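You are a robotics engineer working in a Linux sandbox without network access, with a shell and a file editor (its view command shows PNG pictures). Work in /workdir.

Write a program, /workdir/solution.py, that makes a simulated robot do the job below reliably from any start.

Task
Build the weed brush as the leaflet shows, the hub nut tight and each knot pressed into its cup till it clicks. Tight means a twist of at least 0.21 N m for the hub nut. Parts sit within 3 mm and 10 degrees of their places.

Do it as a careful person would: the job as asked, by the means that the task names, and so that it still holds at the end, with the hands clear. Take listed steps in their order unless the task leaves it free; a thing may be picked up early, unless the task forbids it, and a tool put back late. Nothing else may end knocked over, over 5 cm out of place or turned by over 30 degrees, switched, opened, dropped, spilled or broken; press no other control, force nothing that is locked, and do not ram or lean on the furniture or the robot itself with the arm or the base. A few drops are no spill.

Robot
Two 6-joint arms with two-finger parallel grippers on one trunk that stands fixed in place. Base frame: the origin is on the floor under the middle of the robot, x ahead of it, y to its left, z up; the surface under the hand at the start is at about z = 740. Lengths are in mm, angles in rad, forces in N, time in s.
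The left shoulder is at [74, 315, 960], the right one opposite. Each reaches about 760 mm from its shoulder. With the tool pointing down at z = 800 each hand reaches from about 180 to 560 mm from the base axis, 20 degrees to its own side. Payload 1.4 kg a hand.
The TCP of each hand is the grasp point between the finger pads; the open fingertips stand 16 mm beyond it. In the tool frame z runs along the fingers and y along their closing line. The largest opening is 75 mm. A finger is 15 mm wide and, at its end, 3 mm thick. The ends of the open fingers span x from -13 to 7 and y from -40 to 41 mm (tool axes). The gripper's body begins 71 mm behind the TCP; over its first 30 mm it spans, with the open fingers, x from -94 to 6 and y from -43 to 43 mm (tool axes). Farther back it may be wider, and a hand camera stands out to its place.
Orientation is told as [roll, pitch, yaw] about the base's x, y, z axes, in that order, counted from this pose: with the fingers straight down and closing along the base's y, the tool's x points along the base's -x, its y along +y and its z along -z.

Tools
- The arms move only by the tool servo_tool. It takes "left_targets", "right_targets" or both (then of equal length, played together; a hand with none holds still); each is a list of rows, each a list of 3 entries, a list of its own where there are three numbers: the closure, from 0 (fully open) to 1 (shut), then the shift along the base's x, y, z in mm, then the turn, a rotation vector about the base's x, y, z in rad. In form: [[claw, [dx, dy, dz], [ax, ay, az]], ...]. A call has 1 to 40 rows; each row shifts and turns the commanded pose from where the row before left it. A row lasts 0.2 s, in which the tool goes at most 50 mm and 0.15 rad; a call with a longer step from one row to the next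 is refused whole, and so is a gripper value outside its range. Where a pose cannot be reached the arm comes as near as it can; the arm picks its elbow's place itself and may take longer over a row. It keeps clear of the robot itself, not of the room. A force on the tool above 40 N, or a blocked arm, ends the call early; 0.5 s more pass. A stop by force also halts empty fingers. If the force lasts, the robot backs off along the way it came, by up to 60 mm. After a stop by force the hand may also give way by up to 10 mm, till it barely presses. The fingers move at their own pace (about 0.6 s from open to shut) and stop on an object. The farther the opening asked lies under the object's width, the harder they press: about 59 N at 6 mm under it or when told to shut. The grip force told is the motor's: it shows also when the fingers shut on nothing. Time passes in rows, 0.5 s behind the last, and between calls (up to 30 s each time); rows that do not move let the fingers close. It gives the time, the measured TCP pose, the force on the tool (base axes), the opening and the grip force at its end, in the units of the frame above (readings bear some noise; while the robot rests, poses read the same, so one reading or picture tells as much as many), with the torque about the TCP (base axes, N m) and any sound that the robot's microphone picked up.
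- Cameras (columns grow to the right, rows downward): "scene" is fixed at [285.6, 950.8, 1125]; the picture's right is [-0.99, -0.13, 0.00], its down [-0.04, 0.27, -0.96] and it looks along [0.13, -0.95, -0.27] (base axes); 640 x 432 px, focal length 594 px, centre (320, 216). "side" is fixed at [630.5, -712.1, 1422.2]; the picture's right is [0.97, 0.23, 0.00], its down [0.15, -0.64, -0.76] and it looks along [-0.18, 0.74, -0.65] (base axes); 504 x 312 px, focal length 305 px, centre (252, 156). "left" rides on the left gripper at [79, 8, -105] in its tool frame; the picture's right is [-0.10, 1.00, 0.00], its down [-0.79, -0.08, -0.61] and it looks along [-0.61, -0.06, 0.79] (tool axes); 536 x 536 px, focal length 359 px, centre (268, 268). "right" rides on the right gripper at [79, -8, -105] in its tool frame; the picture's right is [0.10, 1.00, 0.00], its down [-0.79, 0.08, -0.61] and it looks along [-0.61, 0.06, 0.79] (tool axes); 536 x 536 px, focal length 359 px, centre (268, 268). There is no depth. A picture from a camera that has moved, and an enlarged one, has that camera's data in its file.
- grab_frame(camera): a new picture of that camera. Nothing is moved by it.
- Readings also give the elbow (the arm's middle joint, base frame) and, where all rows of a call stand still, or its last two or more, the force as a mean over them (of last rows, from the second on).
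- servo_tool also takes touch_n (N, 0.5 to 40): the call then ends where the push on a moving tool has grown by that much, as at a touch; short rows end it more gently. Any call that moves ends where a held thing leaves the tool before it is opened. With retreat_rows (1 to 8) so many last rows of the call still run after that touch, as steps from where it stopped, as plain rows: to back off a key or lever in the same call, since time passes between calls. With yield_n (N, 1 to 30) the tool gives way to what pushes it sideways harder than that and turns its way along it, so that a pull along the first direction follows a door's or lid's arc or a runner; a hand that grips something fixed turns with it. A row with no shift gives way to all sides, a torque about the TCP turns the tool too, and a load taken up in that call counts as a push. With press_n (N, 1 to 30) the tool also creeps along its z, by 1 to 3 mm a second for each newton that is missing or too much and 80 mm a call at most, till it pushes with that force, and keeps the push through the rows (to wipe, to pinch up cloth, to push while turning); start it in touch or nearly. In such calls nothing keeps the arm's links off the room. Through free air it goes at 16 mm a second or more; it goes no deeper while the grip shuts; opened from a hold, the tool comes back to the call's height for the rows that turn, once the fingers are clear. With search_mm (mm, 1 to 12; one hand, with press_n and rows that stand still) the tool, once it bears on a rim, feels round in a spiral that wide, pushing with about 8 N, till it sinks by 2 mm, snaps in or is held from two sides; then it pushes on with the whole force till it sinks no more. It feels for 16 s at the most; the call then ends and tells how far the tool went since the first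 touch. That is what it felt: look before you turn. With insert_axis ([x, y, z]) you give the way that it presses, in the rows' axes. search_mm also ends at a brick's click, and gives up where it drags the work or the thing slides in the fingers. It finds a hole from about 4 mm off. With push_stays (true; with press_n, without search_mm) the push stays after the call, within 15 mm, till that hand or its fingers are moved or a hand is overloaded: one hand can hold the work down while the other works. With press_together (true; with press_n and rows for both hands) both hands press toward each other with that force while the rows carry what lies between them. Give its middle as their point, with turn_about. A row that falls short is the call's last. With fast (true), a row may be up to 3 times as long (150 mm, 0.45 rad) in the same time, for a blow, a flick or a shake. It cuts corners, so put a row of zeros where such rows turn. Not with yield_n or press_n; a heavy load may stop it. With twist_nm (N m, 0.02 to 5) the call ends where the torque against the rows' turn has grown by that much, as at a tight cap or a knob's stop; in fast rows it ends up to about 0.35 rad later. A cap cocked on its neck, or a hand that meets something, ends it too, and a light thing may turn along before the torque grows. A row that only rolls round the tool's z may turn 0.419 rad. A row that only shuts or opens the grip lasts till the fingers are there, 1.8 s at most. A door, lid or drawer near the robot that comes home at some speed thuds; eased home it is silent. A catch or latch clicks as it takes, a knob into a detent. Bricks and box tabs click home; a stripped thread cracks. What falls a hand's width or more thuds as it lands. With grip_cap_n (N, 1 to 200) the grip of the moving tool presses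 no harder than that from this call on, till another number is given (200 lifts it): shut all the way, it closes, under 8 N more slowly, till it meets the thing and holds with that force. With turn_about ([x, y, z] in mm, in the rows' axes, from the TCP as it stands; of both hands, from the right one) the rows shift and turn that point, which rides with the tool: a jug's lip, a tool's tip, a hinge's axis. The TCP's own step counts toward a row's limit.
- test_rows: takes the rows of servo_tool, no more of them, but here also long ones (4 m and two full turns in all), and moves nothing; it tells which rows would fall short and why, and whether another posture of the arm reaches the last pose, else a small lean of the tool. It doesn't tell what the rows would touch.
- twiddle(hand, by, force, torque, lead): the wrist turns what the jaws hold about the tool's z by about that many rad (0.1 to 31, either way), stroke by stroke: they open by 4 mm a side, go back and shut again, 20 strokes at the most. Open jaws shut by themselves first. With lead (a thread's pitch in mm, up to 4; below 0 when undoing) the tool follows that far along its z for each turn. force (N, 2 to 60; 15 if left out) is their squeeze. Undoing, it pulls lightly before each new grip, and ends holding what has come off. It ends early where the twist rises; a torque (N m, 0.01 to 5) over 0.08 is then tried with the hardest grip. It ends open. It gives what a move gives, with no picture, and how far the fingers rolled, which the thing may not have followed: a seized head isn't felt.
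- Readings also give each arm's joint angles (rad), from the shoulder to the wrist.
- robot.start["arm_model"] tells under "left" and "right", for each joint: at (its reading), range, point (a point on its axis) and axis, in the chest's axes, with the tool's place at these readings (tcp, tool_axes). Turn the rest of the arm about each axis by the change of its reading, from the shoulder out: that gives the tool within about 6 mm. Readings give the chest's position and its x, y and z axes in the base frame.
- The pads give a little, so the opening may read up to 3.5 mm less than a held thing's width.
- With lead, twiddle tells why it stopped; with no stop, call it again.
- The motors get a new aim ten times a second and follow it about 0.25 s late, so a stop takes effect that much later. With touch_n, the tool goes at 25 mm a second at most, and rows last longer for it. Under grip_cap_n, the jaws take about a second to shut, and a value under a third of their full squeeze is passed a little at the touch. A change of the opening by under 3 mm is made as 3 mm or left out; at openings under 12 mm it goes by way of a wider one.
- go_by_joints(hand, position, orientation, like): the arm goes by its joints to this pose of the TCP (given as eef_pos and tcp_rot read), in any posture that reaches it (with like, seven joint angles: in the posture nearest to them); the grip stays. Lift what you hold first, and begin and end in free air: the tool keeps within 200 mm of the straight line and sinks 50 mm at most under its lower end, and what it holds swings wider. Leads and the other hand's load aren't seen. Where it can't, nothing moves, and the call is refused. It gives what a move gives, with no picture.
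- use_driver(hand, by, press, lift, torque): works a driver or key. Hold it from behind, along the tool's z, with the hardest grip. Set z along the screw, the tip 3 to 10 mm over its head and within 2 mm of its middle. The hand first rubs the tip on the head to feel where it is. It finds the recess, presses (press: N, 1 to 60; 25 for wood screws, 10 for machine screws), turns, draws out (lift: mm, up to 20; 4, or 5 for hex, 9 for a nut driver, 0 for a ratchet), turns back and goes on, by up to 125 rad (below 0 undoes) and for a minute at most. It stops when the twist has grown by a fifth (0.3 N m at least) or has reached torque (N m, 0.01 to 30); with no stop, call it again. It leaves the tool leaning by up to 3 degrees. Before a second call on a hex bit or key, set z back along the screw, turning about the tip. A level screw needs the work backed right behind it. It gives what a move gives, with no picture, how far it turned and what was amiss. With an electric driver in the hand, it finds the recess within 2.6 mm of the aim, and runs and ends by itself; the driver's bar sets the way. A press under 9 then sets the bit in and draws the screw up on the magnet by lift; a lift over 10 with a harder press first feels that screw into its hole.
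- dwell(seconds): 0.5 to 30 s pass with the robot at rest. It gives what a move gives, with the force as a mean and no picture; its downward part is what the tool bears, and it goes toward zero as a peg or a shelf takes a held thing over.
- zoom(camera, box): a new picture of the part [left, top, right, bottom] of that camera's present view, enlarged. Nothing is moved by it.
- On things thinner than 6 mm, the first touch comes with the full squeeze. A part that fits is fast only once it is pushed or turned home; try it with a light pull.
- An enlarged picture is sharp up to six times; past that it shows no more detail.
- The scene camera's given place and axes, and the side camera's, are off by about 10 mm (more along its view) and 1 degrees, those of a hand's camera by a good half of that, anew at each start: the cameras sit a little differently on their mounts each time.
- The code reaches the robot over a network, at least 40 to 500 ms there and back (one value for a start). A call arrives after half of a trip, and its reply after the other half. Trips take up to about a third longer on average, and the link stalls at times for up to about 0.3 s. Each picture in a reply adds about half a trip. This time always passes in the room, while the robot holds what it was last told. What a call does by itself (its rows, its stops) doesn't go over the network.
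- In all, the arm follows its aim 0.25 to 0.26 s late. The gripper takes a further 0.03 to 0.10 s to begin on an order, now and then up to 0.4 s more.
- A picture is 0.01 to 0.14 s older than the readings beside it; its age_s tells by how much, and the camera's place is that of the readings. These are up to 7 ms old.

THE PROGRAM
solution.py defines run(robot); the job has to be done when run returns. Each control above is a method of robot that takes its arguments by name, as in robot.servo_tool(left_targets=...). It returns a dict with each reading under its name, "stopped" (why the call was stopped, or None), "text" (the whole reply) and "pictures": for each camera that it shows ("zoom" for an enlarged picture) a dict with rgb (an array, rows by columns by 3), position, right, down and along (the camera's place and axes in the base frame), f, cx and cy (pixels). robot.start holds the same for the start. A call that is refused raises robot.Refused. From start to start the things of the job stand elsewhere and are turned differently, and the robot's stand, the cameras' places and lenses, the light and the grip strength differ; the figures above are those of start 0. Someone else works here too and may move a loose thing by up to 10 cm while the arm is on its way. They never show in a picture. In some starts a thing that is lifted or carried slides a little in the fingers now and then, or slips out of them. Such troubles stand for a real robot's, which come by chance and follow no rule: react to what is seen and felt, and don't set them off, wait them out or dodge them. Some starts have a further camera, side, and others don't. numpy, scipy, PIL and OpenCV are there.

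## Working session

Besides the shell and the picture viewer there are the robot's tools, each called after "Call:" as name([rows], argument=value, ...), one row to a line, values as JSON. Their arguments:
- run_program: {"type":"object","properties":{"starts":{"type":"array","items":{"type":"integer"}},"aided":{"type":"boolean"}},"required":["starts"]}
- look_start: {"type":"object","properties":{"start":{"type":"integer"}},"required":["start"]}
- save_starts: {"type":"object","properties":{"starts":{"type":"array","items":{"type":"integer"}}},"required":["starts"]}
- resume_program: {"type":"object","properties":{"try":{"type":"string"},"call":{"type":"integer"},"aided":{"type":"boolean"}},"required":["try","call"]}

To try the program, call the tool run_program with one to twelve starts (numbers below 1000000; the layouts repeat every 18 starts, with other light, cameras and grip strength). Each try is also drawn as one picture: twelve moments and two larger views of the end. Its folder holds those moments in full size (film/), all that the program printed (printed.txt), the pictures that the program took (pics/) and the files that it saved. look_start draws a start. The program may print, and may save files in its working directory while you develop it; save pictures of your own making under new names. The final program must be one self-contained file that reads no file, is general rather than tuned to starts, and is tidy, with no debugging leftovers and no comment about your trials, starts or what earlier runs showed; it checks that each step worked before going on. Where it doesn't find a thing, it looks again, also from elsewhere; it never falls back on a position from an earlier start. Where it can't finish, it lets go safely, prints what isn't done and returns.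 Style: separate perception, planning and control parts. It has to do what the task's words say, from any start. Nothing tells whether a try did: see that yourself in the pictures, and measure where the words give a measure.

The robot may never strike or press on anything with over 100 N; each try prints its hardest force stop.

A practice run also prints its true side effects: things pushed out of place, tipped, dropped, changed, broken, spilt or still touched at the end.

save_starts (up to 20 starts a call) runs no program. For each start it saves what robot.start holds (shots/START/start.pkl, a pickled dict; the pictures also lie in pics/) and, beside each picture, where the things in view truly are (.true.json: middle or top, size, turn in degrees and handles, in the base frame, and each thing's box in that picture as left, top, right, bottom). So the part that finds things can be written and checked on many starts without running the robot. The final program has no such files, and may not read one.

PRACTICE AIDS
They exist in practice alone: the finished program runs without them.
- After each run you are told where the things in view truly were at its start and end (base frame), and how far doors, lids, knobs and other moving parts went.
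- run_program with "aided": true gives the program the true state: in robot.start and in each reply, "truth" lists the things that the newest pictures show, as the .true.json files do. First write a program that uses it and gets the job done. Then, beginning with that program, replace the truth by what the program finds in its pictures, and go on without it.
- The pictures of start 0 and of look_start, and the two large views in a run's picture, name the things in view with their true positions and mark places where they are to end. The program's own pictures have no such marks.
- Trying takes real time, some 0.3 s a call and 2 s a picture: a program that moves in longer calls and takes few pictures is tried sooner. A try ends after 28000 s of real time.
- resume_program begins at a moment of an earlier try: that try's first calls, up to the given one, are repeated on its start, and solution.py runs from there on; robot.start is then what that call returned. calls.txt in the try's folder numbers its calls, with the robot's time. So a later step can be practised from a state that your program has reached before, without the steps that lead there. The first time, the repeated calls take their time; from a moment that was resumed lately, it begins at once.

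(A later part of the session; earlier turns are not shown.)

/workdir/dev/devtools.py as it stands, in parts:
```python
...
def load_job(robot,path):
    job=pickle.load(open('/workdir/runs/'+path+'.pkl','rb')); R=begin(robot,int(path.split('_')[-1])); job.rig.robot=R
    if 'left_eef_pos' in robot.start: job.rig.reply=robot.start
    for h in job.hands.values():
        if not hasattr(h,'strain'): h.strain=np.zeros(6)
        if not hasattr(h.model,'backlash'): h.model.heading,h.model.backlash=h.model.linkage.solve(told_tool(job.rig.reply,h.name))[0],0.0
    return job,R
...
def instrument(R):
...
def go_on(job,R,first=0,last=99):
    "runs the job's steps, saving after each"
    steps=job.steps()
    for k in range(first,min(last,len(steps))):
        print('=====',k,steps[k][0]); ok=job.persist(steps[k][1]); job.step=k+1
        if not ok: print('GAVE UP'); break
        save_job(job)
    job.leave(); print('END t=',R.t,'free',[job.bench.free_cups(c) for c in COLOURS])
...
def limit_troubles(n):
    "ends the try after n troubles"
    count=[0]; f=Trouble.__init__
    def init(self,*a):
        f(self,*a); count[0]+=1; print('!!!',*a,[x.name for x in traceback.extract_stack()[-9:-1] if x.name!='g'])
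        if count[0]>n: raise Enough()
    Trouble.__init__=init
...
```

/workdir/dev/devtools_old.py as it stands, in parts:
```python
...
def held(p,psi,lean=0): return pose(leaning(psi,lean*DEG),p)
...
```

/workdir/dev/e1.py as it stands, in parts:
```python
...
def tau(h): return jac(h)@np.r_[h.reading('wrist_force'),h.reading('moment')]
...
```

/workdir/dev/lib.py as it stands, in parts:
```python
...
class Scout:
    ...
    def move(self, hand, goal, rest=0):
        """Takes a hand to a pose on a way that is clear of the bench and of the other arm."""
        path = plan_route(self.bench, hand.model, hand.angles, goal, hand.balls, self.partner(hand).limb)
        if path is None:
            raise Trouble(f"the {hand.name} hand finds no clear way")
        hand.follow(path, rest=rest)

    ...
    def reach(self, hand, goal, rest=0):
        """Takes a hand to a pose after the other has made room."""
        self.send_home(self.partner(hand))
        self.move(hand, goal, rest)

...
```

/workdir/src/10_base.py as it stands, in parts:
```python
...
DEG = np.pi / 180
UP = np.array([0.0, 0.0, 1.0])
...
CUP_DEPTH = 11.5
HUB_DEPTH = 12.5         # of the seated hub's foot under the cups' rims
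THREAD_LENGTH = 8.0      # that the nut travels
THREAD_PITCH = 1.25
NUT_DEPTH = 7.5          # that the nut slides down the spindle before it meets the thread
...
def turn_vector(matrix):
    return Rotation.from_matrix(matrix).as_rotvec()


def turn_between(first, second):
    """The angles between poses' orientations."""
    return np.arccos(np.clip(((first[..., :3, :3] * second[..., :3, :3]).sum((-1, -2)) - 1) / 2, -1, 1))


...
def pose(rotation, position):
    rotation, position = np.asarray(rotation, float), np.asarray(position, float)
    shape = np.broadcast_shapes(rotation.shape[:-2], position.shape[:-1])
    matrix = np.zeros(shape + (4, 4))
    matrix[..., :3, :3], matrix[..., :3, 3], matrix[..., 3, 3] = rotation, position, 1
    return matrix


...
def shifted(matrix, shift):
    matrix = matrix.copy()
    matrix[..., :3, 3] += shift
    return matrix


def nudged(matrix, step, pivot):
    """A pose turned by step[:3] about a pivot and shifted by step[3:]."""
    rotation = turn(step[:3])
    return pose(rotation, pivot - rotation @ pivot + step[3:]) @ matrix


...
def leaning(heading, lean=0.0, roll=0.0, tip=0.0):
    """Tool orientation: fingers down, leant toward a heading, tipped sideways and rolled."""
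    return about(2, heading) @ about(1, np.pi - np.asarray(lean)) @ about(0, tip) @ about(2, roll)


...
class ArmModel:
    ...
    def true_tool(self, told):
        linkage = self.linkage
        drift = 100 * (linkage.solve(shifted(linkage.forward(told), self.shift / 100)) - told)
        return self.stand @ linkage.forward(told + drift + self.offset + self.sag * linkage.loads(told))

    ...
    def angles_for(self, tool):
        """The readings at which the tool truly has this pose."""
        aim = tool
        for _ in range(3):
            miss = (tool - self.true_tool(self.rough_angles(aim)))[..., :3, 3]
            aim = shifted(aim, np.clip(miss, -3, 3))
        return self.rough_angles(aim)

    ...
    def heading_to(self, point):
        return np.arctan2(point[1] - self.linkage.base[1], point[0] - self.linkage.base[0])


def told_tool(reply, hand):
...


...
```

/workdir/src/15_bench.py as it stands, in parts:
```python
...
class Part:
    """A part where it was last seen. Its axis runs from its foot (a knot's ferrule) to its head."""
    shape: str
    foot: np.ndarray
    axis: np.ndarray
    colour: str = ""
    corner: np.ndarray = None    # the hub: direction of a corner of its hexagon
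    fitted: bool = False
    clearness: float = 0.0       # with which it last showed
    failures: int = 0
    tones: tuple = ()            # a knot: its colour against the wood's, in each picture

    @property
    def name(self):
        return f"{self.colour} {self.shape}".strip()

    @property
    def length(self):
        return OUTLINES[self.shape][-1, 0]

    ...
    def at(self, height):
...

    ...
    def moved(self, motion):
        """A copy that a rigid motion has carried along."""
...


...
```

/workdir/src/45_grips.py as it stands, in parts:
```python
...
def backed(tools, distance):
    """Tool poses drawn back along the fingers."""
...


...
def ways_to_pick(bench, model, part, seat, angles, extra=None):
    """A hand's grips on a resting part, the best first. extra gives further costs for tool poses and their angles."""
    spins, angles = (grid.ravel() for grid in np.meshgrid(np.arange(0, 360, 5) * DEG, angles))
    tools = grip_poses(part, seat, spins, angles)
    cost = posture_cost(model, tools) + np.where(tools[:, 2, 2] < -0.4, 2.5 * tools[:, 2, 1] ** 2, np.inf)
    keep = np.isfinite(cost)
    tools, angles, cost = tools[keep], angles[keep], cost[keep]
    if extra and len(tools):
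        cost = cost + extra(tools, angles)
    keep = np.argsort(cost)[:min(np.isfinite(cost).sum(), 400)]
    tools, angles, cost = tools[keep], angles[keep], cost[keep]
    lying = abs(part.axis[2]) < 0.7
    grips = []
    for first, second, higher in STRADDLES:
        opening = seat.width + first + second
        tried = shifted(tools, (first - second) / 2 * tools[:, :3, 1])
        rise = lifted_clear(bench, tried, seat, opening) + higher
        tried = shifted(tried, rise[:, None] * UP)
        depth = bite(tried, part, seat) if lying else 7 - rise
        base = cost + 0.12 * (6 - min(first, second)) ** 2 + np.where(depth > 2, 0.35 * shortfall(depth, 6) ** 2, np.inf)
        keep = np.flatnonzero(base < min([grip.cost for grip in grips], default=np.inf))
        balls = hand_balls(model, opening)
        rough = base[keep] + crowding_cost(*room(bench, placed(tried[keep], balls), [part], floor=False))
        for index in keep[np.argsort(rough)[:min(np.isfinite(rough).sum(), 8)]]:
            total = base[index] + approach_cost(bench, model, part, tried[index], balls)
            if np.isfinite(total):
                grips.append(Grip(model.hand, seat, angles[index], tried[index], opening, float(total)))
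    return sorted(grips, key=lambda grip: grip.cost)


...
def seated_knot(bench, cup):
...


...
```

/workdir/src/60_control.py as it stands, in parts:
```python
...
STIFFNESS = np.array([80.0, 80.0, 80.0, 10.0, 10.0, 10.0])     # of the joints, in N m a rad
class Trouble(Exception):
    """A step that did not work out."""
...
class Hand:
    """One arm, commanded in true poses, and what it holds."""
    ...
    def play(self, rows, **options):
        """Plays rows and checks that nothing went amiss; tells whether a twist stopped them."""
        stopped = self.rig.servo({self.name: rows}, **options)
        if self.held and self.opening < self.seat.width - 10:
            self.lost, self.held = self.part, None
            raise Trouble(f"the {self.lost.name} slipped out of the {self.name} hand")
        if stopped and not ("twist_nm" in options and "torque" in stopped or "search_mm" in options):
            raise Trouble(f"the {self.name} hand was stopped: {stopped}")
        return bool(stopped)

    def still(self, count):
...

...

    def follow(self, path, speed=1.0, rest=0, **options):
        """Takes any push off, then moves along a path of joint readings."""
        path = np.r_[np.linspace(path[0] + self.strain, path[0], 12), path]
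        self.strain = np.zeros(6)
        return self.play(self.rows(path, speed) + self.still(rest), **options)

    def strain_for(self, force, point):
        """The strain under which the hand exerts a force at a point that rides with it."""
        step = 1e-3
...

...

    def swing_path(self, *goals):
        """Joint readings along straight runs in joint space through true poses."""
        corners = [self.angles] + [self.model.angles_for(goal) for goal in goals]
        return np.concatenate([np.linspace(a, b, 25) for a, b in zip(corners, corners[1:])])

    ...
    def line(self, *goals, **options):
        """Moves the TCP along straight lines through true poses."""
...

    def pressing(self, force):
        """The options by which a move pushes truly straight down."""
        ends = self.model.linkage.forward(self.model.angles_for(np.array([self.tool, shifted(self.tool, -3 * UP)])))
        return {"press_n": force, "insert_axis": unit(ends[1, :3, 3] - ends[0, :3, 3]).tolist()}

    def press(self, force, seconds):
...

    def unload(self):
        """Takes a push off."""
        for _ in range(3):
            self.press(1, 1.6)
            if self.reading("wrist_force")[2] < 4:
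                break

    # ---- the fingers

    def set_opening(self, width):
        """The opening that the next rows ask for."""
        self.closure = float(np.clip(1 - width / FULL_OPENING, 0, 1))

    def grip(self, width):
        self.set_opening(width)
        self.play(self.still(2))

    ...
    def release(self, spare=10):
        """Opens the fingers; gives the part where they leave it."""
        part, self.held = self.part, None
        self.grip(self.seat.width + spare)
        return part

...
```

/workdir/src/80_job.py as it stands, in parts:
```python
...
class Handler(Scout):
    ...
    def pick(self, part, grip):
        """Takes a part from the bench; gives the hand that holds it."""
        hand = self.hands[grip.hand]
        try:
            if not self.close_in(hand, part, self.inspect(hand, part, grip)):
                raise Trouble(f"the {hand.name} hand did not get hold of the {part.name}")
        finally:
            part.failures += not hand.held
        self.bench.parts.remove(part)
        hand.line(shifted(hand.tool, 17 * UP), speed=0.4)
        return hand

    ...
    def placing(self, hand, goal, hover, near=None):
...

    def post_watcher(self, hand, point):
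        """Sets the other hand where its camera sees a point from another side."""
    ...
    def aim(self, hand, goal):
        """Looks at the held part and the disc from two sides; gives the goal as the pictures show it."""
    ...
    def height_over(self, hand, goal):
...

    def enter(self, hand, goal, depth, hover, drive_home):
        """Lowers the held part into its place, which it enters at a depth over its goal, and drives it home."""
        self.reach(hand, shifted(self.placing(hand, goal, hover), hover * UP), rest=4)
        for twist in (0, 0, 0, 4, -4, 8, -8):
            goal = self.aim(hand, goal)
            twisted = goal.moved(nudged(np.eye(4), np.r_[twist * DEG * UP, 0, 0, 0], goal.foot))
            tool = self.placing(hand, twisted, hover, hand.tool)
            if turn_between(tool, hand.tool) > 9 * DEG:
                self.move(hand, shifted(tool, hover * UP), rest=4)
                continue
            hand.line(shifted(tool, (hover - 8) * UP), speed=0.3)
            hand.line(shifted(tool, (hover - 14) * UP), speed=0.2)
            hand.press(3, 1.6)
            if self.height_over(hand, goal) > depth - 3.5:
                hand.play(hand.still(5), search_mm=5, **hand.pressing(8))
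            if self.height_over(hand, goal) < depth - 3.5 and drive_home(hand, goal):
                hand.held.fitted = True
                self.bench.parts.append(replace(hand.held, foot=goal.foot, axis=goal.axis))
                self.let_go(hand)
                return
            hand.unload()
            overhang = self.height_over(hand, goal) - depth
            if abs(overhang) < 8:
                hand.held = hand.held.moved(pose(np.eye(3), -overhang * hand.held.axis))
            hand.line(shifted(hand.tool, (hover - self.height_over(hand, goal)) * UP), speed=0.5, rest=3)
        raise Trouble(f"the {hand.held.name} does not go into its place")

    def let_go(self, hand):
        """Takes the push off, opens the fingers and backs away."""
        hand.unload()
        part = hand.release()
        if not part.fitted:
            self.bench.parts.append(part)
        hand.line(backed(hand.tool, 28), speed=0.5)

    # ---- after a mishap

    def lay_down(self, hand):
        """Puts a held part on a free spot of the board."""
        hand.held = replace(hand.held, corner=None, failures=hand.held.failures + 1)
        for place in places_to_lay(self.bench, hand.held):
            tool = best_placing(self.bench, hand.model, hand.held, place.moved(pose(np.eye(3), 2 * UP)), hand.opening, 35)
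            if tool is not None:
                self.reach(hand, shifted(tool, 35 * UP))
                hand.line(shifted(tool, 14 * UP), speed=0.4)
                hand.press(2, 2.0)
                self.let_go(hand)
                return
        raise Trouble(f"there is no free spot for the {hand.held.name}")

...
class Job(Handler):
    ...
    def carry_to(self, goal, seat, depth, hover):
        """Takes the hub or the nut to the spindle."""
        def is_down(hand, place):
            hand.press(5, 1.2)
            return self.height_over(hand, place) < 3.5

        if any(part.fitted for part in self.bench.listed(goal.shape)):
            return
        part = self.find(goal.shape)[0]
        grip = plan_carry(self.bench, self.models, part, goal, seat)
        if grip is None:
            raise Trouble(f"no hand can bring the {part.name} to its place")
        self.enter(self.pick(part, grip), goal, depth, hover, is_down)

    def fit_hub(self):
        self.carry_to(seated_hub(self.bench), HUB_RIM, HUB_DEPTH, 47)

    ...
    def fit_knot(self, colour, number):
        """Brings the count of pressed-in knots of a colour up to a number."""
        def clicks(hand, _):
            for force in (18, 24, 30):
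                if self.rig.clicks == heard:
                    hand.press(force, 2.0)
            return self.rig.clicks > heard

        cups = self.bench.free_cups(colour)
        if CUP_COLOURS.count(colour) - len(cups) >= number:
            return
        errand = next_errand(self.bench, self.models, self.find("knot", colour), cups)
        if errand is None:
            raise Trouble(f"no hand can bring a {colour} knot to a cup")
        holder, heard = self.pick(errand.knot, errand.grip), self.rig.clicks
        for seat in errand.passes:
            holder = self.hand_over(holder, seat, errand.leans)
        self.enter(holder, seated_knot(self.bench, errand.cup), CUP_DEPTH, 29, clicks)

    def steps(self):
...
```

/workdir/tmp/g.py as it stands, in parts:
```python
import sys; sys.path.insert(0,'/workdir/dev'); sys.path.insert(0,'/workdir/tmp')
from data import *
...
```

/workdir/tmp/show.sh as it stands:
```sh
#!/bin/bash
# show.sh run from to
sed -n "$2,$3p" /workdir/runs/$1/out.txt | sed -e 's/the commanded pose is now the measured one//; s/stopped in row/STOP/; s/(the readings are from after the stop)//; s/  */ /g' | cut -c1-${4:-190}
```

```bash
cd /workdir && cat > tmp/ed.py <<'E'
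def sub(path,a,b,cnt=1):
    path='/workdir/src/'+path if '/' not in path else path
    s=open(path).read(); assert s.count(a)>=1,(path,a); open(path,'w').write(s.replace(a,b) if cnt==0 else s.replace(a,b,cnt))
def between(path,a,b,new):
    path='/workdir/src/'+path if '/' not in path else path
    s=open(path).read(); i=s.index(a); j=s.index(b,i) if b else len(s); open(path,'w').write(s[:i]+new+s[j:])
E
python3 - <<'E'
import sys; sys.path.insert(0,'/workdir/tmp')
from ed import *
C='60_control.py'
between(C,'    def follow(','    def swing_path','''    def strain_for(self, path, push):
        """By how much the joints' aims must lie beyond readings for the held part's foot to push straight down."""
        step = 1e-3
        tools = self.model.true_tool(path[:, None] + step * np.eye(7, 6))
        heights = tools[..., 2, :] @ np.r_[self.held.foot, 1]
        return push * (heights[:, 6:] - heights[:, :6]) / step / 1000 / STIFFNESS

    def follow(self, path, speed=1.0, rest=0, push=None, **options):
        """Moves along a path of joint readings: through the air, or with a push on what the held part meets."""
        aims = path + self.strain_for(path, push) if push else path
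        aims = np.r_[np.linspace(self.angles + self.strain, aims[0], 12), aims]
        self.strain = np.zeros(6)
        stopped = self.play(self.rows(aims, speed) + self.still(rest), **options)
        if push is not None and not stopped:
            self.strain = aims[-1] - self.angles
        return stopped

    def bear(self, tool, push, speed=0.3):
        """Aims at a pose, and beyond it by as much as makes the held part push down with a force."""
        self.follow(self.model.angles_for(tool[None]), speed, rest=2, push=push)

''')
between(C,'    def pressing(','    # ---- the fingers','')
sub(C,'''        """Opens the fingers; gives the part where they leave it."""
''','''        """Takes any push off and opens the fingers; gives the part where they leave it."""
        if self.strain.any():
            self.follow(self.angles[None], speed=0.4, rest=1)
''')
sub(C,'''not ("twist_nm" in options and "torque" in stopped or "search_mm" in options)''','''not ("twist_nm" in options and "torque" in stopped)''')
sub('15_bench.py','''    failures: int = 0
''','''    failures: int = 0
    tried: tuple = ()            # tool poses from which the fingers did not get it
''')
sub('45_grips.py','''    keep = np.isfinite(cost)
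    tools, angles, cost = tools[keep], angles[keep], cost[keep]
    if extra''','''    cost += sum(5.0 * (turn_between(tools, tool) < 35 * DEG) for tool in part.tried)
    keep = np.isfinite(cost)
    tools, angles, cost = tools[keep], angles[keep], cost[keep]
    if extra''')
sub('10_base.py','''HUB_DEPTH = 12.5         # of the seated hub's foot under the cups' rims
''','''HUB_DEPTH = 12.5         # of the seated hub's foot under the cups' rims
HEXAGON_HEIGHT = 10.0    # over the seated hub's foot
''')
J='80_job.py'
sub(J,'''        finally:
            part.failures += not hand.held
''','''        except Trouble:
            part.failures, part.tried = part.failures + 1, (*part.tried, grip.tool)
            raise
''')
between(J,'    def enter(','    # ---- after a mishap','''    def enter(self, hand, goal, depth, hover):
        """Lowers the held part into its place, which it enters at a depth over its goal; gives the goal and its tool pose."""
        self.reach(hand, shifted(self.placing(hand, goal, hover), hover * UP))
        self.post_watcher(hand, goal.at(depth + 8))
        for twist in (0, 0, 0, 4, -4, 8, -8, 0):
            goal = self.aim(hand, goal)
            twisted = goal.moved(nudged(np.eye(4), np.r_[twist * DEG * UP, 0, 0, 0], goal.foot))
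            tool = self.placing(hand, twisted, hover, hand.tool)
            if turn_between(tool, hand.tool) > 9 * DEG:
                self.move(hand, shifted(tool, hover * UP), rest=4)
                continue
            hand.line(shifted(tool, (hover - 9) * UP), speed=0.25, rest=1)
            hand.bear(shifted(tool, (depth - 6) * UP), 0, speed=0.15)
            if self.height_over(hand, goal) > depth - 3:
                hand.bear(shifted(tool, (depth - 3) * UP), 3, speed=0.15)
            if self.height_over(hand, goal) < depth - 3:
                return goal, tool
            hand.line(shifted(hand.tool, 4 * UP), shifted(tool, hover * UP), speed=0.3, rest=3)
        raise Trouble(f"the {hand.held.name} does not go into its place")

    def leave_fitted(self, hand, goal):
        hand.held.fitted = True
        self.bench.parts.append(replace(hand.held, foot=goal.foot, axis=goal.axis))
        self.let_go(hand)

    def let_go(self, hand):
        """Opens the fingers and backs away."""
        part = hand.release()
        if not part.fitted:
            self.bench.parts.append(part)
        hand.line(backed(hand.tool, 28), speed=0.5)

''')
sub(J,'''                hand.line(shifted(tool, 14 * UP), speed=0.4)
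                hand.press(2, 2.0)
''','''                hand.line(shifted(tool, 14 * UP), speed=0.4)
                hand.bear(shifted(tool, -5 * UP), 0, speed=0.2)
''')
between(J,'        def is_down','        if any(part.fitted','')
sub(J,'''        self.enter(self.pick(part, grip), goal, depth, hover, is_down)
''','''        hand = self.pick(part, grip)
        goal, tool = self.enter(hand, goal, depth, hover)
        hand.bear(tool, 4)
        self.aim(hand, goal)
        if np.linalg.norm(hand.part.foot - goal.foot) > 4:
            raise Trouble(f"the {part.name} is not down in its place")
        self.leave_fitted(hand, goal)
''')
sub(J,'HUB_RIM, HUB_DEPTH, 47)','HUB_RIM, HEXAGON_HEIGHT, 47)')
between(J,'        def clicks(','        cups = self.bench.free_cups','')
sub(J,'''        self.enter(holder, seated_knot(self.bench, errand.cup), CUP_DEPTH, 29, clicks)
''','''        goal, tool = self.enter(holder, seated_knot(self.bench, errand.cup), CUP_DEPTH, 29)
        for push in (5, 16, 21, 26, 31):
            holder.bear(shifted(tool, UP), push, speed=0.5)
            if self.rig.clicks > heard:
                self.leave_fitted(holder, goal)
                return
        raise Trouble(f"the {colour} knot does not click")
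''')
E
python3 build.py; cat > dev/e3.py <<'E'
from e1 import *
def probe(robot,job):
    h=job.hands['left']; T=told_tool(job.rig.reply,'left')
    def test(poses):
        rows=[]; a=T
        for b in poses: rows.append([1.0,(b[:3,3]-a[:3,3]).tolist(),turn_vector(b[:3,:3]@a[:3,:3].T).tolist()]); a=b
        print([p[:3,3].tolist() for p in poses],robot.test_rows(left_targets=rows)['text'][:900])
    for y in (0,100):
        Rm=leaning(h.model.heading_to([130,y]),0,0)
        test([pose(Rm,[230,y,1000]),pose(Rm,[130,y,960]),pose(Rm,[130,y,840])])
    for z in (850,800):
        Rm=leaning(-90*DEG,0,0)
        test([pose(Rm,[280,0,960]),pose(Rm,[280,0,z]),pose(Rm,[140,0,z])])
def run(robot):
  try:
    job,R=load_job(robot,'024_start36/job_194'); instrument(R); limit_troubles(3)
    probe(robot,job)
    f=Hand.bear
    def bear(h,tool,push,**k):
        f(h,tool,push,**k); print('   bear',push,'off',(h.part.foot-h.held.moved(tool).foot).round(1),'ax',(h.part.axis[:2]/DEG).round(1),'strain',(h.strain/DEG).round(2),'tau',tau(h).round(2))
    Hand.bear=bear
    go_on(job,R,4,7)
  except Exception: traceback.print_exc(file=sys.stdout)
E
sed -i 's/e2/e3/' solution.py
```

```text
(no output)
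```

Call:
resume_program(try="024_start36", call=194, aided=true)

```text
start 36: the program ran to its end; ended at 672 s after 77 calls; force stops 1, the hardest at 40 N; side effects: wb disc tipped; picture: runs/027_start36/film.png
truly, at the start (base frame, mm): drive hub middle [348.0, 200.0, 756.0], turned -76.0 degrees; hub nut middle [595.0, -333.0, 759.0], turned -157.0 degrees; white knot middle [600.0, 222.0, 758.0], turned -6.0 degrees; white knot middle [470.0, 224.0, 779.0], turned 92.0 degrees; white knot middle [410.0, 337.0, 779.0], turned -90.0 degrees; white knot middle [580.0, -171.0, 758.0], turned 67.0 degrees; white knot middle [410.0, -221.0, 779.0], turned -90.0 degrees; white knot middle [619.0, -129.0, 758.0], turned -7.0 degrees; brown knot middle [552.0, 180.0, 758.0], turned 50.0 degrees; brown knot middle [591.0, 357.0, 758.0], turned -131.0 degrees; brown knot middle [470.0, 337.0, 779.0], turned -90.0 degrees; brown knot middle [470.0, -165.0, 779.0], turned -90.0 degrees; brown knot middle [569.0, -217.0, 758.0], turned 179.0 degrees; brown knot middle [353.0, -330.0, 758.0], turned -70.0 degrees; black knot middle [530.0, 225.0, 779.0], turned -90.0 degrees; black knot middle [530.0, 281.0, 779.0], turned -90.0 degrees
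truly, at the end (base frame, mm): drive hub middle [577.0, -196.0, 799.0], turned -3.0 degrees; hub nut middle [571.0, -201.0, 783.0], turned 38.0 degrees; white knot middle [600.0, 221.0, 759.0], turned 3.0 degrees; white knot middle [598.0, -251.0, 782.0], turned -168.0 degrees; white knot middle [545.0, -248.0, 800.0], turned 29.0 degrees; white knot middle [658.0, -94.0, 754.0], turned -148.0 degrees; white knot middle [482.0, -244.0, 771.0], turned -96.0 degrees; white knot middle [690.0, -120.0, 750.0], turned 25.0 degrees; brown knot middle [552.0, 178.0, 759.0], turned 48.0 degrees; brown knot middle [590.0, 356.0, 759.0], turned -130.0 degrees; brown knot middle [470.0, 335.0, 779.0], turned -90.0 degrees; brown knot middle [470.0, -167.0, 779.0], turned -92.0 degrees; brown knot middle [629.0, -296.0, 759.0], turned -153.0 degrees; brown knot middle [353.0, -331.0, 758.0], turned -70.0 degrees; black knot middle [530.0, 223.0, 779.0], turned -90.0 degrees; black knot middle [530.0, 279.0, 779.0], turned -90.0 degrees
```

```bash
cd /workdir; tmp/show.sh 027_start36 1 12 700;  tmp/show.sh 027_start36 13 175 200 | grep -v "^ off"
```

```text
[[230.0, 0.0, 1000.0], [130.0, 0.0, 960.0], [130.0, 0.0, 840.0]] left hand would fall short: row 3 (row 3: the arm would meet the robot's body; short by 36.0 mm and 0.0 rad; no clear posture reaches the last pose from here)
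[[230.0, 100.0, 1000.0], [130.0, 100.0, 960.0], [130.0, 100.0, 840.0]] left hand would fall short: row 3 (row 3: the arm would meet the robot's body; short by 36.0 mm and 0.0 rad; no clear posture reaches the last pose from here)
[[280.0, 0.0, 960.0], [280.0, 0.0, 850.0], [140.0, 0.0, 850.0]] left hand would fall short: row 3 (row 3: the arm would meet the robot's body; short by 56.0 mm and 0.0 rad; no clear posture reaches the last pose from here)
[[280.0, 0.0, 960.0], [280.0, 0.0, 800.0], [140.0, 0.0, 800.0]] left hand would fall short: row 3 (row 3: the arm would meet the robot's body; short by 72.0 mm and 0.0 rad; no clear posture reaches the last pose from here)
===== 4 press in white knot 1
PICK left white knot [410.16 336.89 779.5 ] [0. 0. 1.] seat 52.0 angle 25 open 36.5 cost 0.2
 #195 t=533.4 l[16] p=[376.7, 337.6, 863.7] F=[0.2, -0.5, 0.5] Mz=-0.05 w=46.0 
 #196 zoom left
 seen white knot [414.81 337.82 779.5 ] ax=[0. 0. 1.] tilt=0.0 | ERR [4. 0.8 0.1] tilt=0 yaw=-90.0 white knot q 0.68 open 36.5 cost 0.0
 #197 t=535.9 l[4] p=[398.3, 335.9, 833.3] F=[-2.3, 0.4, -0.6] Mz=-0.02 w=37.0 
 off [ 0. -1.2 0.1] 0.5 elbow 129
 #198 t=537.2 l[3] p=[404.0, 337.1, 825.2] F=[-0.8, 0.0, 1.2] Mz=0.0 w=37.0 
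 #199 t=538.7 l[4] p=[408.5, 338.1, 808.7] F=[-1.2, 0.2, 1.0] Mz=-0.01 w=37.0 
 #200 t=540.1 l[2] p=[410.0, 338.5, 808.3] F=[0.1, -0.2, 0.9] Mz=0.01 w=22.4 
 take True 22.4 part in tool [0.57 0.54 7.41] [-0.42 -0. -0.91]
 #201 t=541.4 l[3] p=[408.8, 337.8, 824.6] F=[-0.3, -0.4, -0.8] Mz=-0.04 w=22.4 
ENTER left [554.49 59.18 759.5 ] lean 25
 #202 t=544.5 l[11] p=[547.7, 55.3, 850.8] F=[-4.8, 2.3, 0.5] Mz=0.01 w=22.4 
 #203 t=548.5 r[16] p=[481.4, -71.1, 961.0] F=[-0.7, -0.1, -0.8] Mz=0.0 w=74.8 
 #204 zoom left
 #205 zoom right
 disc (array([505.1, 31.3]), -1.31) []
 disc (array([504. , 32.1]), -1.26) []
 inhand q 1.5 dfoot [-2.15 0.56 2.95] dtop [-1. 1.29 2.94] white knot [551.38 61.92 821.85] ax=[0.02 0.01 1. ] tilt=1.2 | ERR [2.6 0.9 1.4] tilt=0 yaw=-122.0 white knot
 #206 t=551.5 l[5] p=[549.6, 51.1, 837.2] F=[0.8, -0.2, 0.3] Mz=0.0 w=22.4 
 #207 t=553.5 l[6] p=[550.2, 51.0, 826.3] F=[-0.6, 0.5, 0.3] Mz=-0.01 w=22.4 
 bear 0 off [ 0.6 -0.1 1.2] ax [-0.2 0.2] strain [-0.05 0.29 -0.33 0.31 -0.09 -0.05] tau [ 0.09 -0.05 0.13 0.16 0.04 -0.01]
 height 6.7 foot off [ 0.62 -0.09] axis [-0. 0. 1.]
 height 6.7 foot off [ 0.62 -0.09] axis [-0. 0. 1.]
 #208 t=555.4 l[6] p=[549.6, 51.1, 820.9] F=[-0.9, 0.3, 4.8] Mz=0.0 w=22.4 
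 bear 5 off [0. 0.2 0.4] ax [-0.2 0. ] strain [-0.03 2.13 0.66 2.16 0.21 0.07] tau [-0.08 -2.39 -1.22 -0.11 -0.01 0.01]
 #209 t=557.6 l[7] p=[547.9, 50.0, 816.6] F=[0.9, -0.8, 15.5] Mz=-0.01 w=22.4 ['heard: snap']
 bear 16 off [-2.3 -0.9 -3.9] ax [0.5 0.1] strain [-0.02 5.7 3.25 6.02 0.17 0.28] tau [-0.18 -8.28 -5.13 -1.27 0.1 -0.04]
 #210 t=560.2 l[9] p=[551.5, 50.2, 821.3] F=[-0.9, 0.6, -0.6] Mz=0.05 w=22.4 
 #211 t=561.5 l[2] p=[552.1, 49.4, 821.0] F=[0.7, -0.3, 0.6] Mz=-0.01 w=34.5 
 #212 t=562.9 l[3] p=[538.8, 55.2, 841.9] F=[-2.4, 1.3, -1.1] Mz=-0.03 w=34.5 
SAVED job_212 t=562.9 cpu=3
===== 5 press in white knot 2
 #213 t=564.0 l[2] p=[538.3, 55.4, 841.6] F=[0.4, -0.3, 0.3] Mz=0.02 w=34.5 
 #214 t=565.6 l[4] p=[521.5, 63.1, 882.0] F=[0.9, 0.0, -1.0] Mz=0.0 w=34.5 
PICK left white knot [471.74 225.28 779.5 ] [0. 0. 1.] seat 52.0 angle 30 open 36.5 cost 0.4
 #215 t=570.0 r[12] p=[279.0, -405.2, 981.1] F=[2.0, -0.4, 0.0] Mz=-0.01 w=74.8 
 #216 t=573.2 l[12] p=[435.3, 235.0, 867.3] F=[-0.2, -0.8, 0.2] Mz=0.01 w=46.4 
 #217 zoom left
 seen white knot [475.13 224.19 779.5 ] ax=[0. 0. 1.] tilt=0.0 | ERR [ 4.3 -0.8 0.1] tilt=0 yaw=92.0 white knot q 0.6 open 36.5 cost 0.0
 #218 t=575.5 l[4] p=[455.2, 225.3, 831.6] F=[-0.5, 1.0, -0.4] Mz=0.0 w=36.5 
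 #219 t=576.9 l[3] p=[462.0, 224.4, 825.7] F=[-1.0, 0.3, 1.0] Mz=-0.01 w=36.5 
 #220 t=578.4 l[4] p=[469.6, 222.0, 809.8] F=[-0.3, 0.6, 1.0] Mz=-0.03 w=36.5 
 #221 t=579.8 l[2] p=[470.8, 221.9, 810.1] F=[-0.7, -0.1, 0.8] Mz=0.0 w=22.4 
 take True 22.4 part in tool [1.75 0.71 7.68] [-0.5 -0. -0.87]
 #222 t=581.2 l[3] p=[469.9, 221.7, 825.3] F=[0.3, 0.7, -1.6] Mz=0.0 w=22.4 
ENTER left [552.92 2.19 759.5 ] lean 30
 #223 t=584.2 l[11] p=[548.1, -1.7, 854.3] F=[-2.0, 1.5, -0.2] Mz=-0.01 w=22.4 
 #224 t=588.0 r[15] p=[466.8, -120.1, 961.7] F=[-1.3, -0.4, -0.6] Mz=-0.03 w=74.8 
 #225 zoom left
 #226 zoom right
 disc (array([504.6, 31.5]), -1.14) []
 disc (array([503.8, 32.5]), -1.07) []
 inhand q 1.52 dfoot [-1.96 1.93 2.6 ] dtop [-1.85 1.59 2.6 ] white knot [551.89 6.24 822.49] ax=[-0. -0. 1.] tilt=0.2 | ERR [2.1 1.2 2.1] tilt=1 yaw=74.0 white knot
 #227 t=590.9 l[4] p=[547.5, -6.2, 840.1] F=[-1.5, 0.8, 0.3] Mz=0.03 w=22.4 
 #228 t=592.8 l[6] p=[549.1, -6.0, 829.4] F=[-0.4, 0.5, -0.4] Mz=0.0 w=22.4 
 bear 0 off [ 0.3 -0.4 1.9] ax [-0. -0.2] strain [ 0.08 -0.12 0.7 -0.65 0.17 -0.07] tau [ 0.12 0.29 0.29 0.16 -0.02 0. ]
 height 7.4 foot off [ 0.33 -0.38] axis [-0. -0. 1.]
 height 7.4 foot off [ 0.33 -0.38] axis [-0. -0. 1.]
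 #229 t=594.8 l[6] p=[548.4, -5.8, 823.1] F=[-1.5, -0.1, 5.3] Mz=0.0 w=22.4 
 bear 5 off [-0.6 -0.1 0.2] ax [ 0.2 -0.2] strain [ 0.04 1.7 1.81 1.66 0.05 -0.03] tau [-0.51 -2.78 -1.44 -0.2 0.14 -0.04]
 #230 t=597.1 l[8] p=[546.0, -5.9, 818.4] F=[-0.7, 1.4, 14.4] Mz=-0.04 w=22.4 ['heard: snap']
 bear 16 off [-3.4 0.5 -4.4] ax [ 0.9 -0.4] strain [-0.02 5.56 4.41 6.55 -0.2 0.03] tau [ 0.43 -7.86 -4.47 -1. -0.08 0.05]
 #231 t=599.7 l[9] p=[549.9, -6.6, 823.7] F=[2.0, -0.8, 0.4] Mz=-0.09 w=22.4 
 #232 t=601.1 l[2] p=[549.4, -6.7, 823.0] F=[1.6, -0.7, -0.5] Mz=-0.05 w=34.3 
 #233 t=602.4 l[3] p=[536.0, 3.8, 841.9] F=[-2.5, 0.9, -1.0] Mz=0.0 w=34.3 
SAVED job_233 t=602.4 cpu=6
===== 6 press in white knot 3
 #234 t=603.6 l[2] p=[535.2, 3.0, 842.1] F=[0.5, 0.4, 0.3] Mz=-0.01 w=34.3 
 #235 t=605.1 l[4] p=[517.0, 14.8, 881.5] F=[3.4, -2.2, 0.6] Mz=0.0 w=34.3 
PICK right white knot [ 411.1 -218.96 779.5 ] [0. 0. 1.] seat 52.0 angle 35 open 36.5 cost 0.6
 #236 t=609.9 l[14] p=[275.6, 407.7, 978.4] F=[0.3, 0.0, 0.9] Mz=0.01 w=34.3 
 #237 t=613.2 r[13] p=[365.7, -227.8, 862.5] F=[0.5, 0.2, -1.3] Mz=0.0 w=46.6 
 #238 zoom right
 seen white knot [ 413.55 -218.46 779.5 ] ax=[0. 0. 1.] tilt=0.0 | ERR [2.7 2.5 0.1] tilt=0 yaw=-90.0 white knot q 0.81 open 36.5 cost 0.0
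 #239 t=616.0 r[5] p=[389.0, -223.0, 831.8] F=[-0.7, -0.2, -0.7] Mz=-0.03 w=36.7 
 #240 t=617.3 r[3] p=[396.5, -222.0, 823.7] F=[-1.3, 0.6, -0.4] Mz=0.02 w=36.7 
 #241 t=618.9 r[4] p=[404.8, -221.5, 809.2] F=[-0.9, -0.1, 0.3] Mz=-0.01 w=36.7 
 #242 t=620.3 r[2] p=[406.9, -221.0, 810.2] F=[0.6, 0.0, 0.2] Mz=0.01 w=22.7 
 take True 22.7 part in tool [1.56 0.23 6.96] [-0.58 -0. -0.81]
 #243 t=621.6 r[3] p=[405.6, -221.3, 826.5] F=[0.1, -0.3, -0.9] Mz=-0.04 w=22.7 
ENTER right [505.7 87.46 759.5 ] lean 36
 #244 t=625.2 r[14] p=[497.8, 86.1, 850.9] F=[0.5, 0.4, 1.0] Mz=0.04 w=22.7 
 #245 t=628.7 l[13] p=[402.8, 199.1, 959.8] F=[0.1, -0.3, -0.2] Mz=0.0 w=74.4 
 #246 zoom right
 #247 zoom left
 disc (array([504.7, 31.4]), -1.22) []
 disc (array([504.5, 30. ]), -1.44) []
 inhand q 1.45 dfoot [-2.12 -0. 1.5 ] dtop [-0.73 -1.13 1.47] white knot [503.06 85.26 818.37] ax=[ 0.03 -0.01 1. ] tilt=1.8 | ERR [1.3 1.3 2. ] tilt=1 yaw=-61.0 white knot
 #248 t=631.6 r[4] p=[500.0, 89.7, 843.3] F=[0.2, -0.3, 0.5] Mz=0.01 w=22.7 
 #249 t=633.8 r[7] p=[499.7, 90.2, 832.8] F=[-1.0, -0.8, 1.4] Mz=0.01 w=22.7 
 bear 0 off [0.6 1.9 6.2] ax [-0.4 -0.3] strain [-0.13 0.55 0.2 -0.27 -0.16 -0.17] tau [ 0.05 -0.58 -0.08 0.17 -0.03 0. ]
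 height 11.7 foot off [0.56 1.89] axis [-0.01 -0.01 1. ]
 #250 t=636.1 r[8] p=[497.7, 87.7, 822.9] F=[1.0, 0.1, 2.2] Mz=0.03 w=22.7 
 bear 3 off [-1.7 -1.3 -6.7] ax [0. 0.4] strain [-0.13 0.97 -0.26 2.74 -0.45 0.11] tau [-0.31 -1.36 -1.02 -0.43 0.11 -0.07]
 height 1.8 foot off [-1.67 -1.35] axis [0. 0.01 1. ]
 #251 t=637.9 r[5] p=[498.2, 88.1, 821.6] F=[0.5, -0.2, 5.8] Mz=0.01 w=22.7 
 bear 5 off [-0.9 -0.9 -0.5] ax [-0.3 0.4] strain [-0.14 2.24 0.72 3.21 -0.6 0.31] tau [-0.27 -3.28 -2.07 -0.65 0.09 -0.03]
 #252 t=640.8 r[8] p=[501.3, 88.9, 822.1] F=[1.0, 0.7, 0.7] Mz=0.04 w=22.7 STOP 8 (right hand): the arm was blocked; ['heard: snap', 'stops so far: 1']
!!! the right hand was stopped: STOP 8 (right hand): the arm was blocked; ['run', 'go_on', 'persist', 'fit_knot', 'bear', 'bear', 'follow', 'play']
Trouble: the right hand was stopped: STOP 8 (right hand): the arm was blocked; .
 #253 t=642.1 r[3] p=[499.5, 87.6, 827.5] F=[4.3, 3.2, -6.8] Mz=0.01 w=22.7 ['stops so far: 1']
 #254 t=644.8 l[9] p=[276.4, 406.9, 983.8] F=[2.1, 0.7, 0.4] Mz=0.01 w=74.4 ['stops so far: 1']
 #255 t=648.2 r[13] p=[429.2, -236.5, 886.8] F=[0.3, 4.8, 5.0] Mz=0.46 w=22.2 ['stops so far: 1']
 #256 t=650.9 r[7] p=[452.5, -260.9, 854.5] F=[1.0, 1.0, -1.7] Mz=0.22 w=22.2 STOP 7 (right hand): the arm was blocked (hand on something outside); ['heard: pop', 'stops so far: 2']
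!!! the right hand was stopped: STOP 7 (right hand): the arm was blocked (hand on something outside); ['persist', 'tidy_up', 'lay_down', 'line', 'trace', 'follow', 'play']
Trouble: the right hand was stopped: STOP 7 (right hand): the arm was blocked (hand on something outside); .
 #257 t=652.5 r[4] p=[434.2, -272.8, 864.4] F=[1.7, 2.8, -0.3] Mz=0.29 w=22.2 ['stops so far: 2']
 #258 t=654.3 r[5] p=[440.7, -274.9, 852.4] F=[-4.6, 0.6, 9.0] Mz=0.26 w=22.2 ['stops so far: 2']
 #259 t=656.2 r[11] p=[448.9, -270.4, 846.6] F=[-5.4, 0.3, 2.1] Mz=0.09 w=22.2 STOP 6 (right hand): the force on the tool passed its limit at 40 N ; ['stops so far: 3, the hardest at 40 N']
!!! the right hand was stopped: STOP 6 (right hand): the force on the tool passed its limit at 40 N ; ['go_on', 'persist', 'tidy_up', 'lay_down', 'bear', 'bear', 'follow', 'play']
Trouble: the right hand was stopped: STOP 6 (right hand): the force on the tool passed its limit at 40 N ; .
 #260 t=657.8 r[4] p=[406.5, -281.3, 846.5] F=[3.1, -0.2, -0.6] Mz=-0.01 w=22.2 ['stops so far: 3, the hardest at 40 N']
 #261 t=659.4 r[4] p=[406.4, -278.4, 825.4] F=[-3.0, -1.1, 1.9] Mz=0.11 w=22.2 ['stops so far: 3, the hardest at 40 N']
 #262 t=661.6 r[7] p=[413.7, -266.4, 818.8] F=[-10.3, 0.2, 8.8] Mz=0.24 w=22.2 ['stops so far: 3, the hardest at 40 N']
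 bear 0 off [10.5 12.8 12.9] ax [-2.9 -2.5] strain [-0.19 1.96 -0.32 1.52 2.98 0.04] tau [ 0.65 -2.63 0.46 0.01 -0.51 -0.12]
 #263 t=663.3 r[5] p=[412.3, -263.9, 818.2] F=[-1.9, -0.1, 0.7] Mz=0.06 w=22.2 ['stops so far: 3, the hardest at 40 N']
 #264 t=664.7 r[2] p=[410.3, -263.5, 816.8] F=[-2.6, 0.4, 0.4] Mz=0.07 w=34.1 ['stops so far: 3, the hardest at 40 N']
 #265 t=666.2 r[4] p=[396.8, -268.7, 838.6] F=[1.8, 0.6, 0.0] Mz=0.02 w=34.1 ['stops so far: 3, the hardest at 40 N']
PICK right white knot [ 620.42 -127.14 758.75] [-0.45 -0.89 0.09] seat 11.5 angle -65 open 26.0 cost 0.9
 #266 t=671.5 r[16] p=[592.4, -125.7, 827.3] F=[-0.3, -0.1, -0.2] Mz=0.0 w=37.2 ['stops so far: 3, the hardest at 40 N']
 #267 zoom right
!!! the white knot is no longer where it was ['<module>', 'run', 'go_on', 'persist', 'fit_knot', 'pick', 'inspect']
Traceback (most recent call last):
 File "/workdir/dev/e3.py", line 22, in run
 go_on(job,R,4,7)
 ~~~~~^^^^^^^^^^^
 File "/workdir/dev/devtools.py", line 88, in go_on
 print('=====',k,steps[k][0]); ok=job.persist(steps[k][1]); job.step=k+1
 ~~~~~~~~~~~^^^^^^^^^^^^^
 File "/workdir/dev/lib.py", line 2559, in persist
 step()
 ~~~~^^
 File "/workdir/dev/lib.py", line 2533, in fit_knot
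 holder, heard = self.pick(errand.knot, errand.grip), self.rig.clicks
 ~~~~~~~~~^^^^^^^^^^^^^^^^^^^^^^^^^^
 File "/workdir/dev/lib.py", line 2288, in pick
 if not self.close_in(hand, part, self.inspect(hand, part, grip)):
 ~~~~~~~~~~~~^^^^^^^^^^^^^^^^^^
 File "/workdir/dev/devtools.py", line 56, in g
 r=f(*a,**k)
 File "/workdir/dev/lib.py", line 2262, in inspect
 raise Trouble(f"the {listed.name} is no longer where it was")
 ~~~~~~~^^^^^^^^^^^^^^^^^^^^^^^^^^^^^^^^^^^^^^^^^^^^^^^^
 File "/workdir/dev/devtools.py", line 100, in init
 if count[0]>n: raise Enough()
 ^^^^^^^^^^^^^^
devtools.Enough
```

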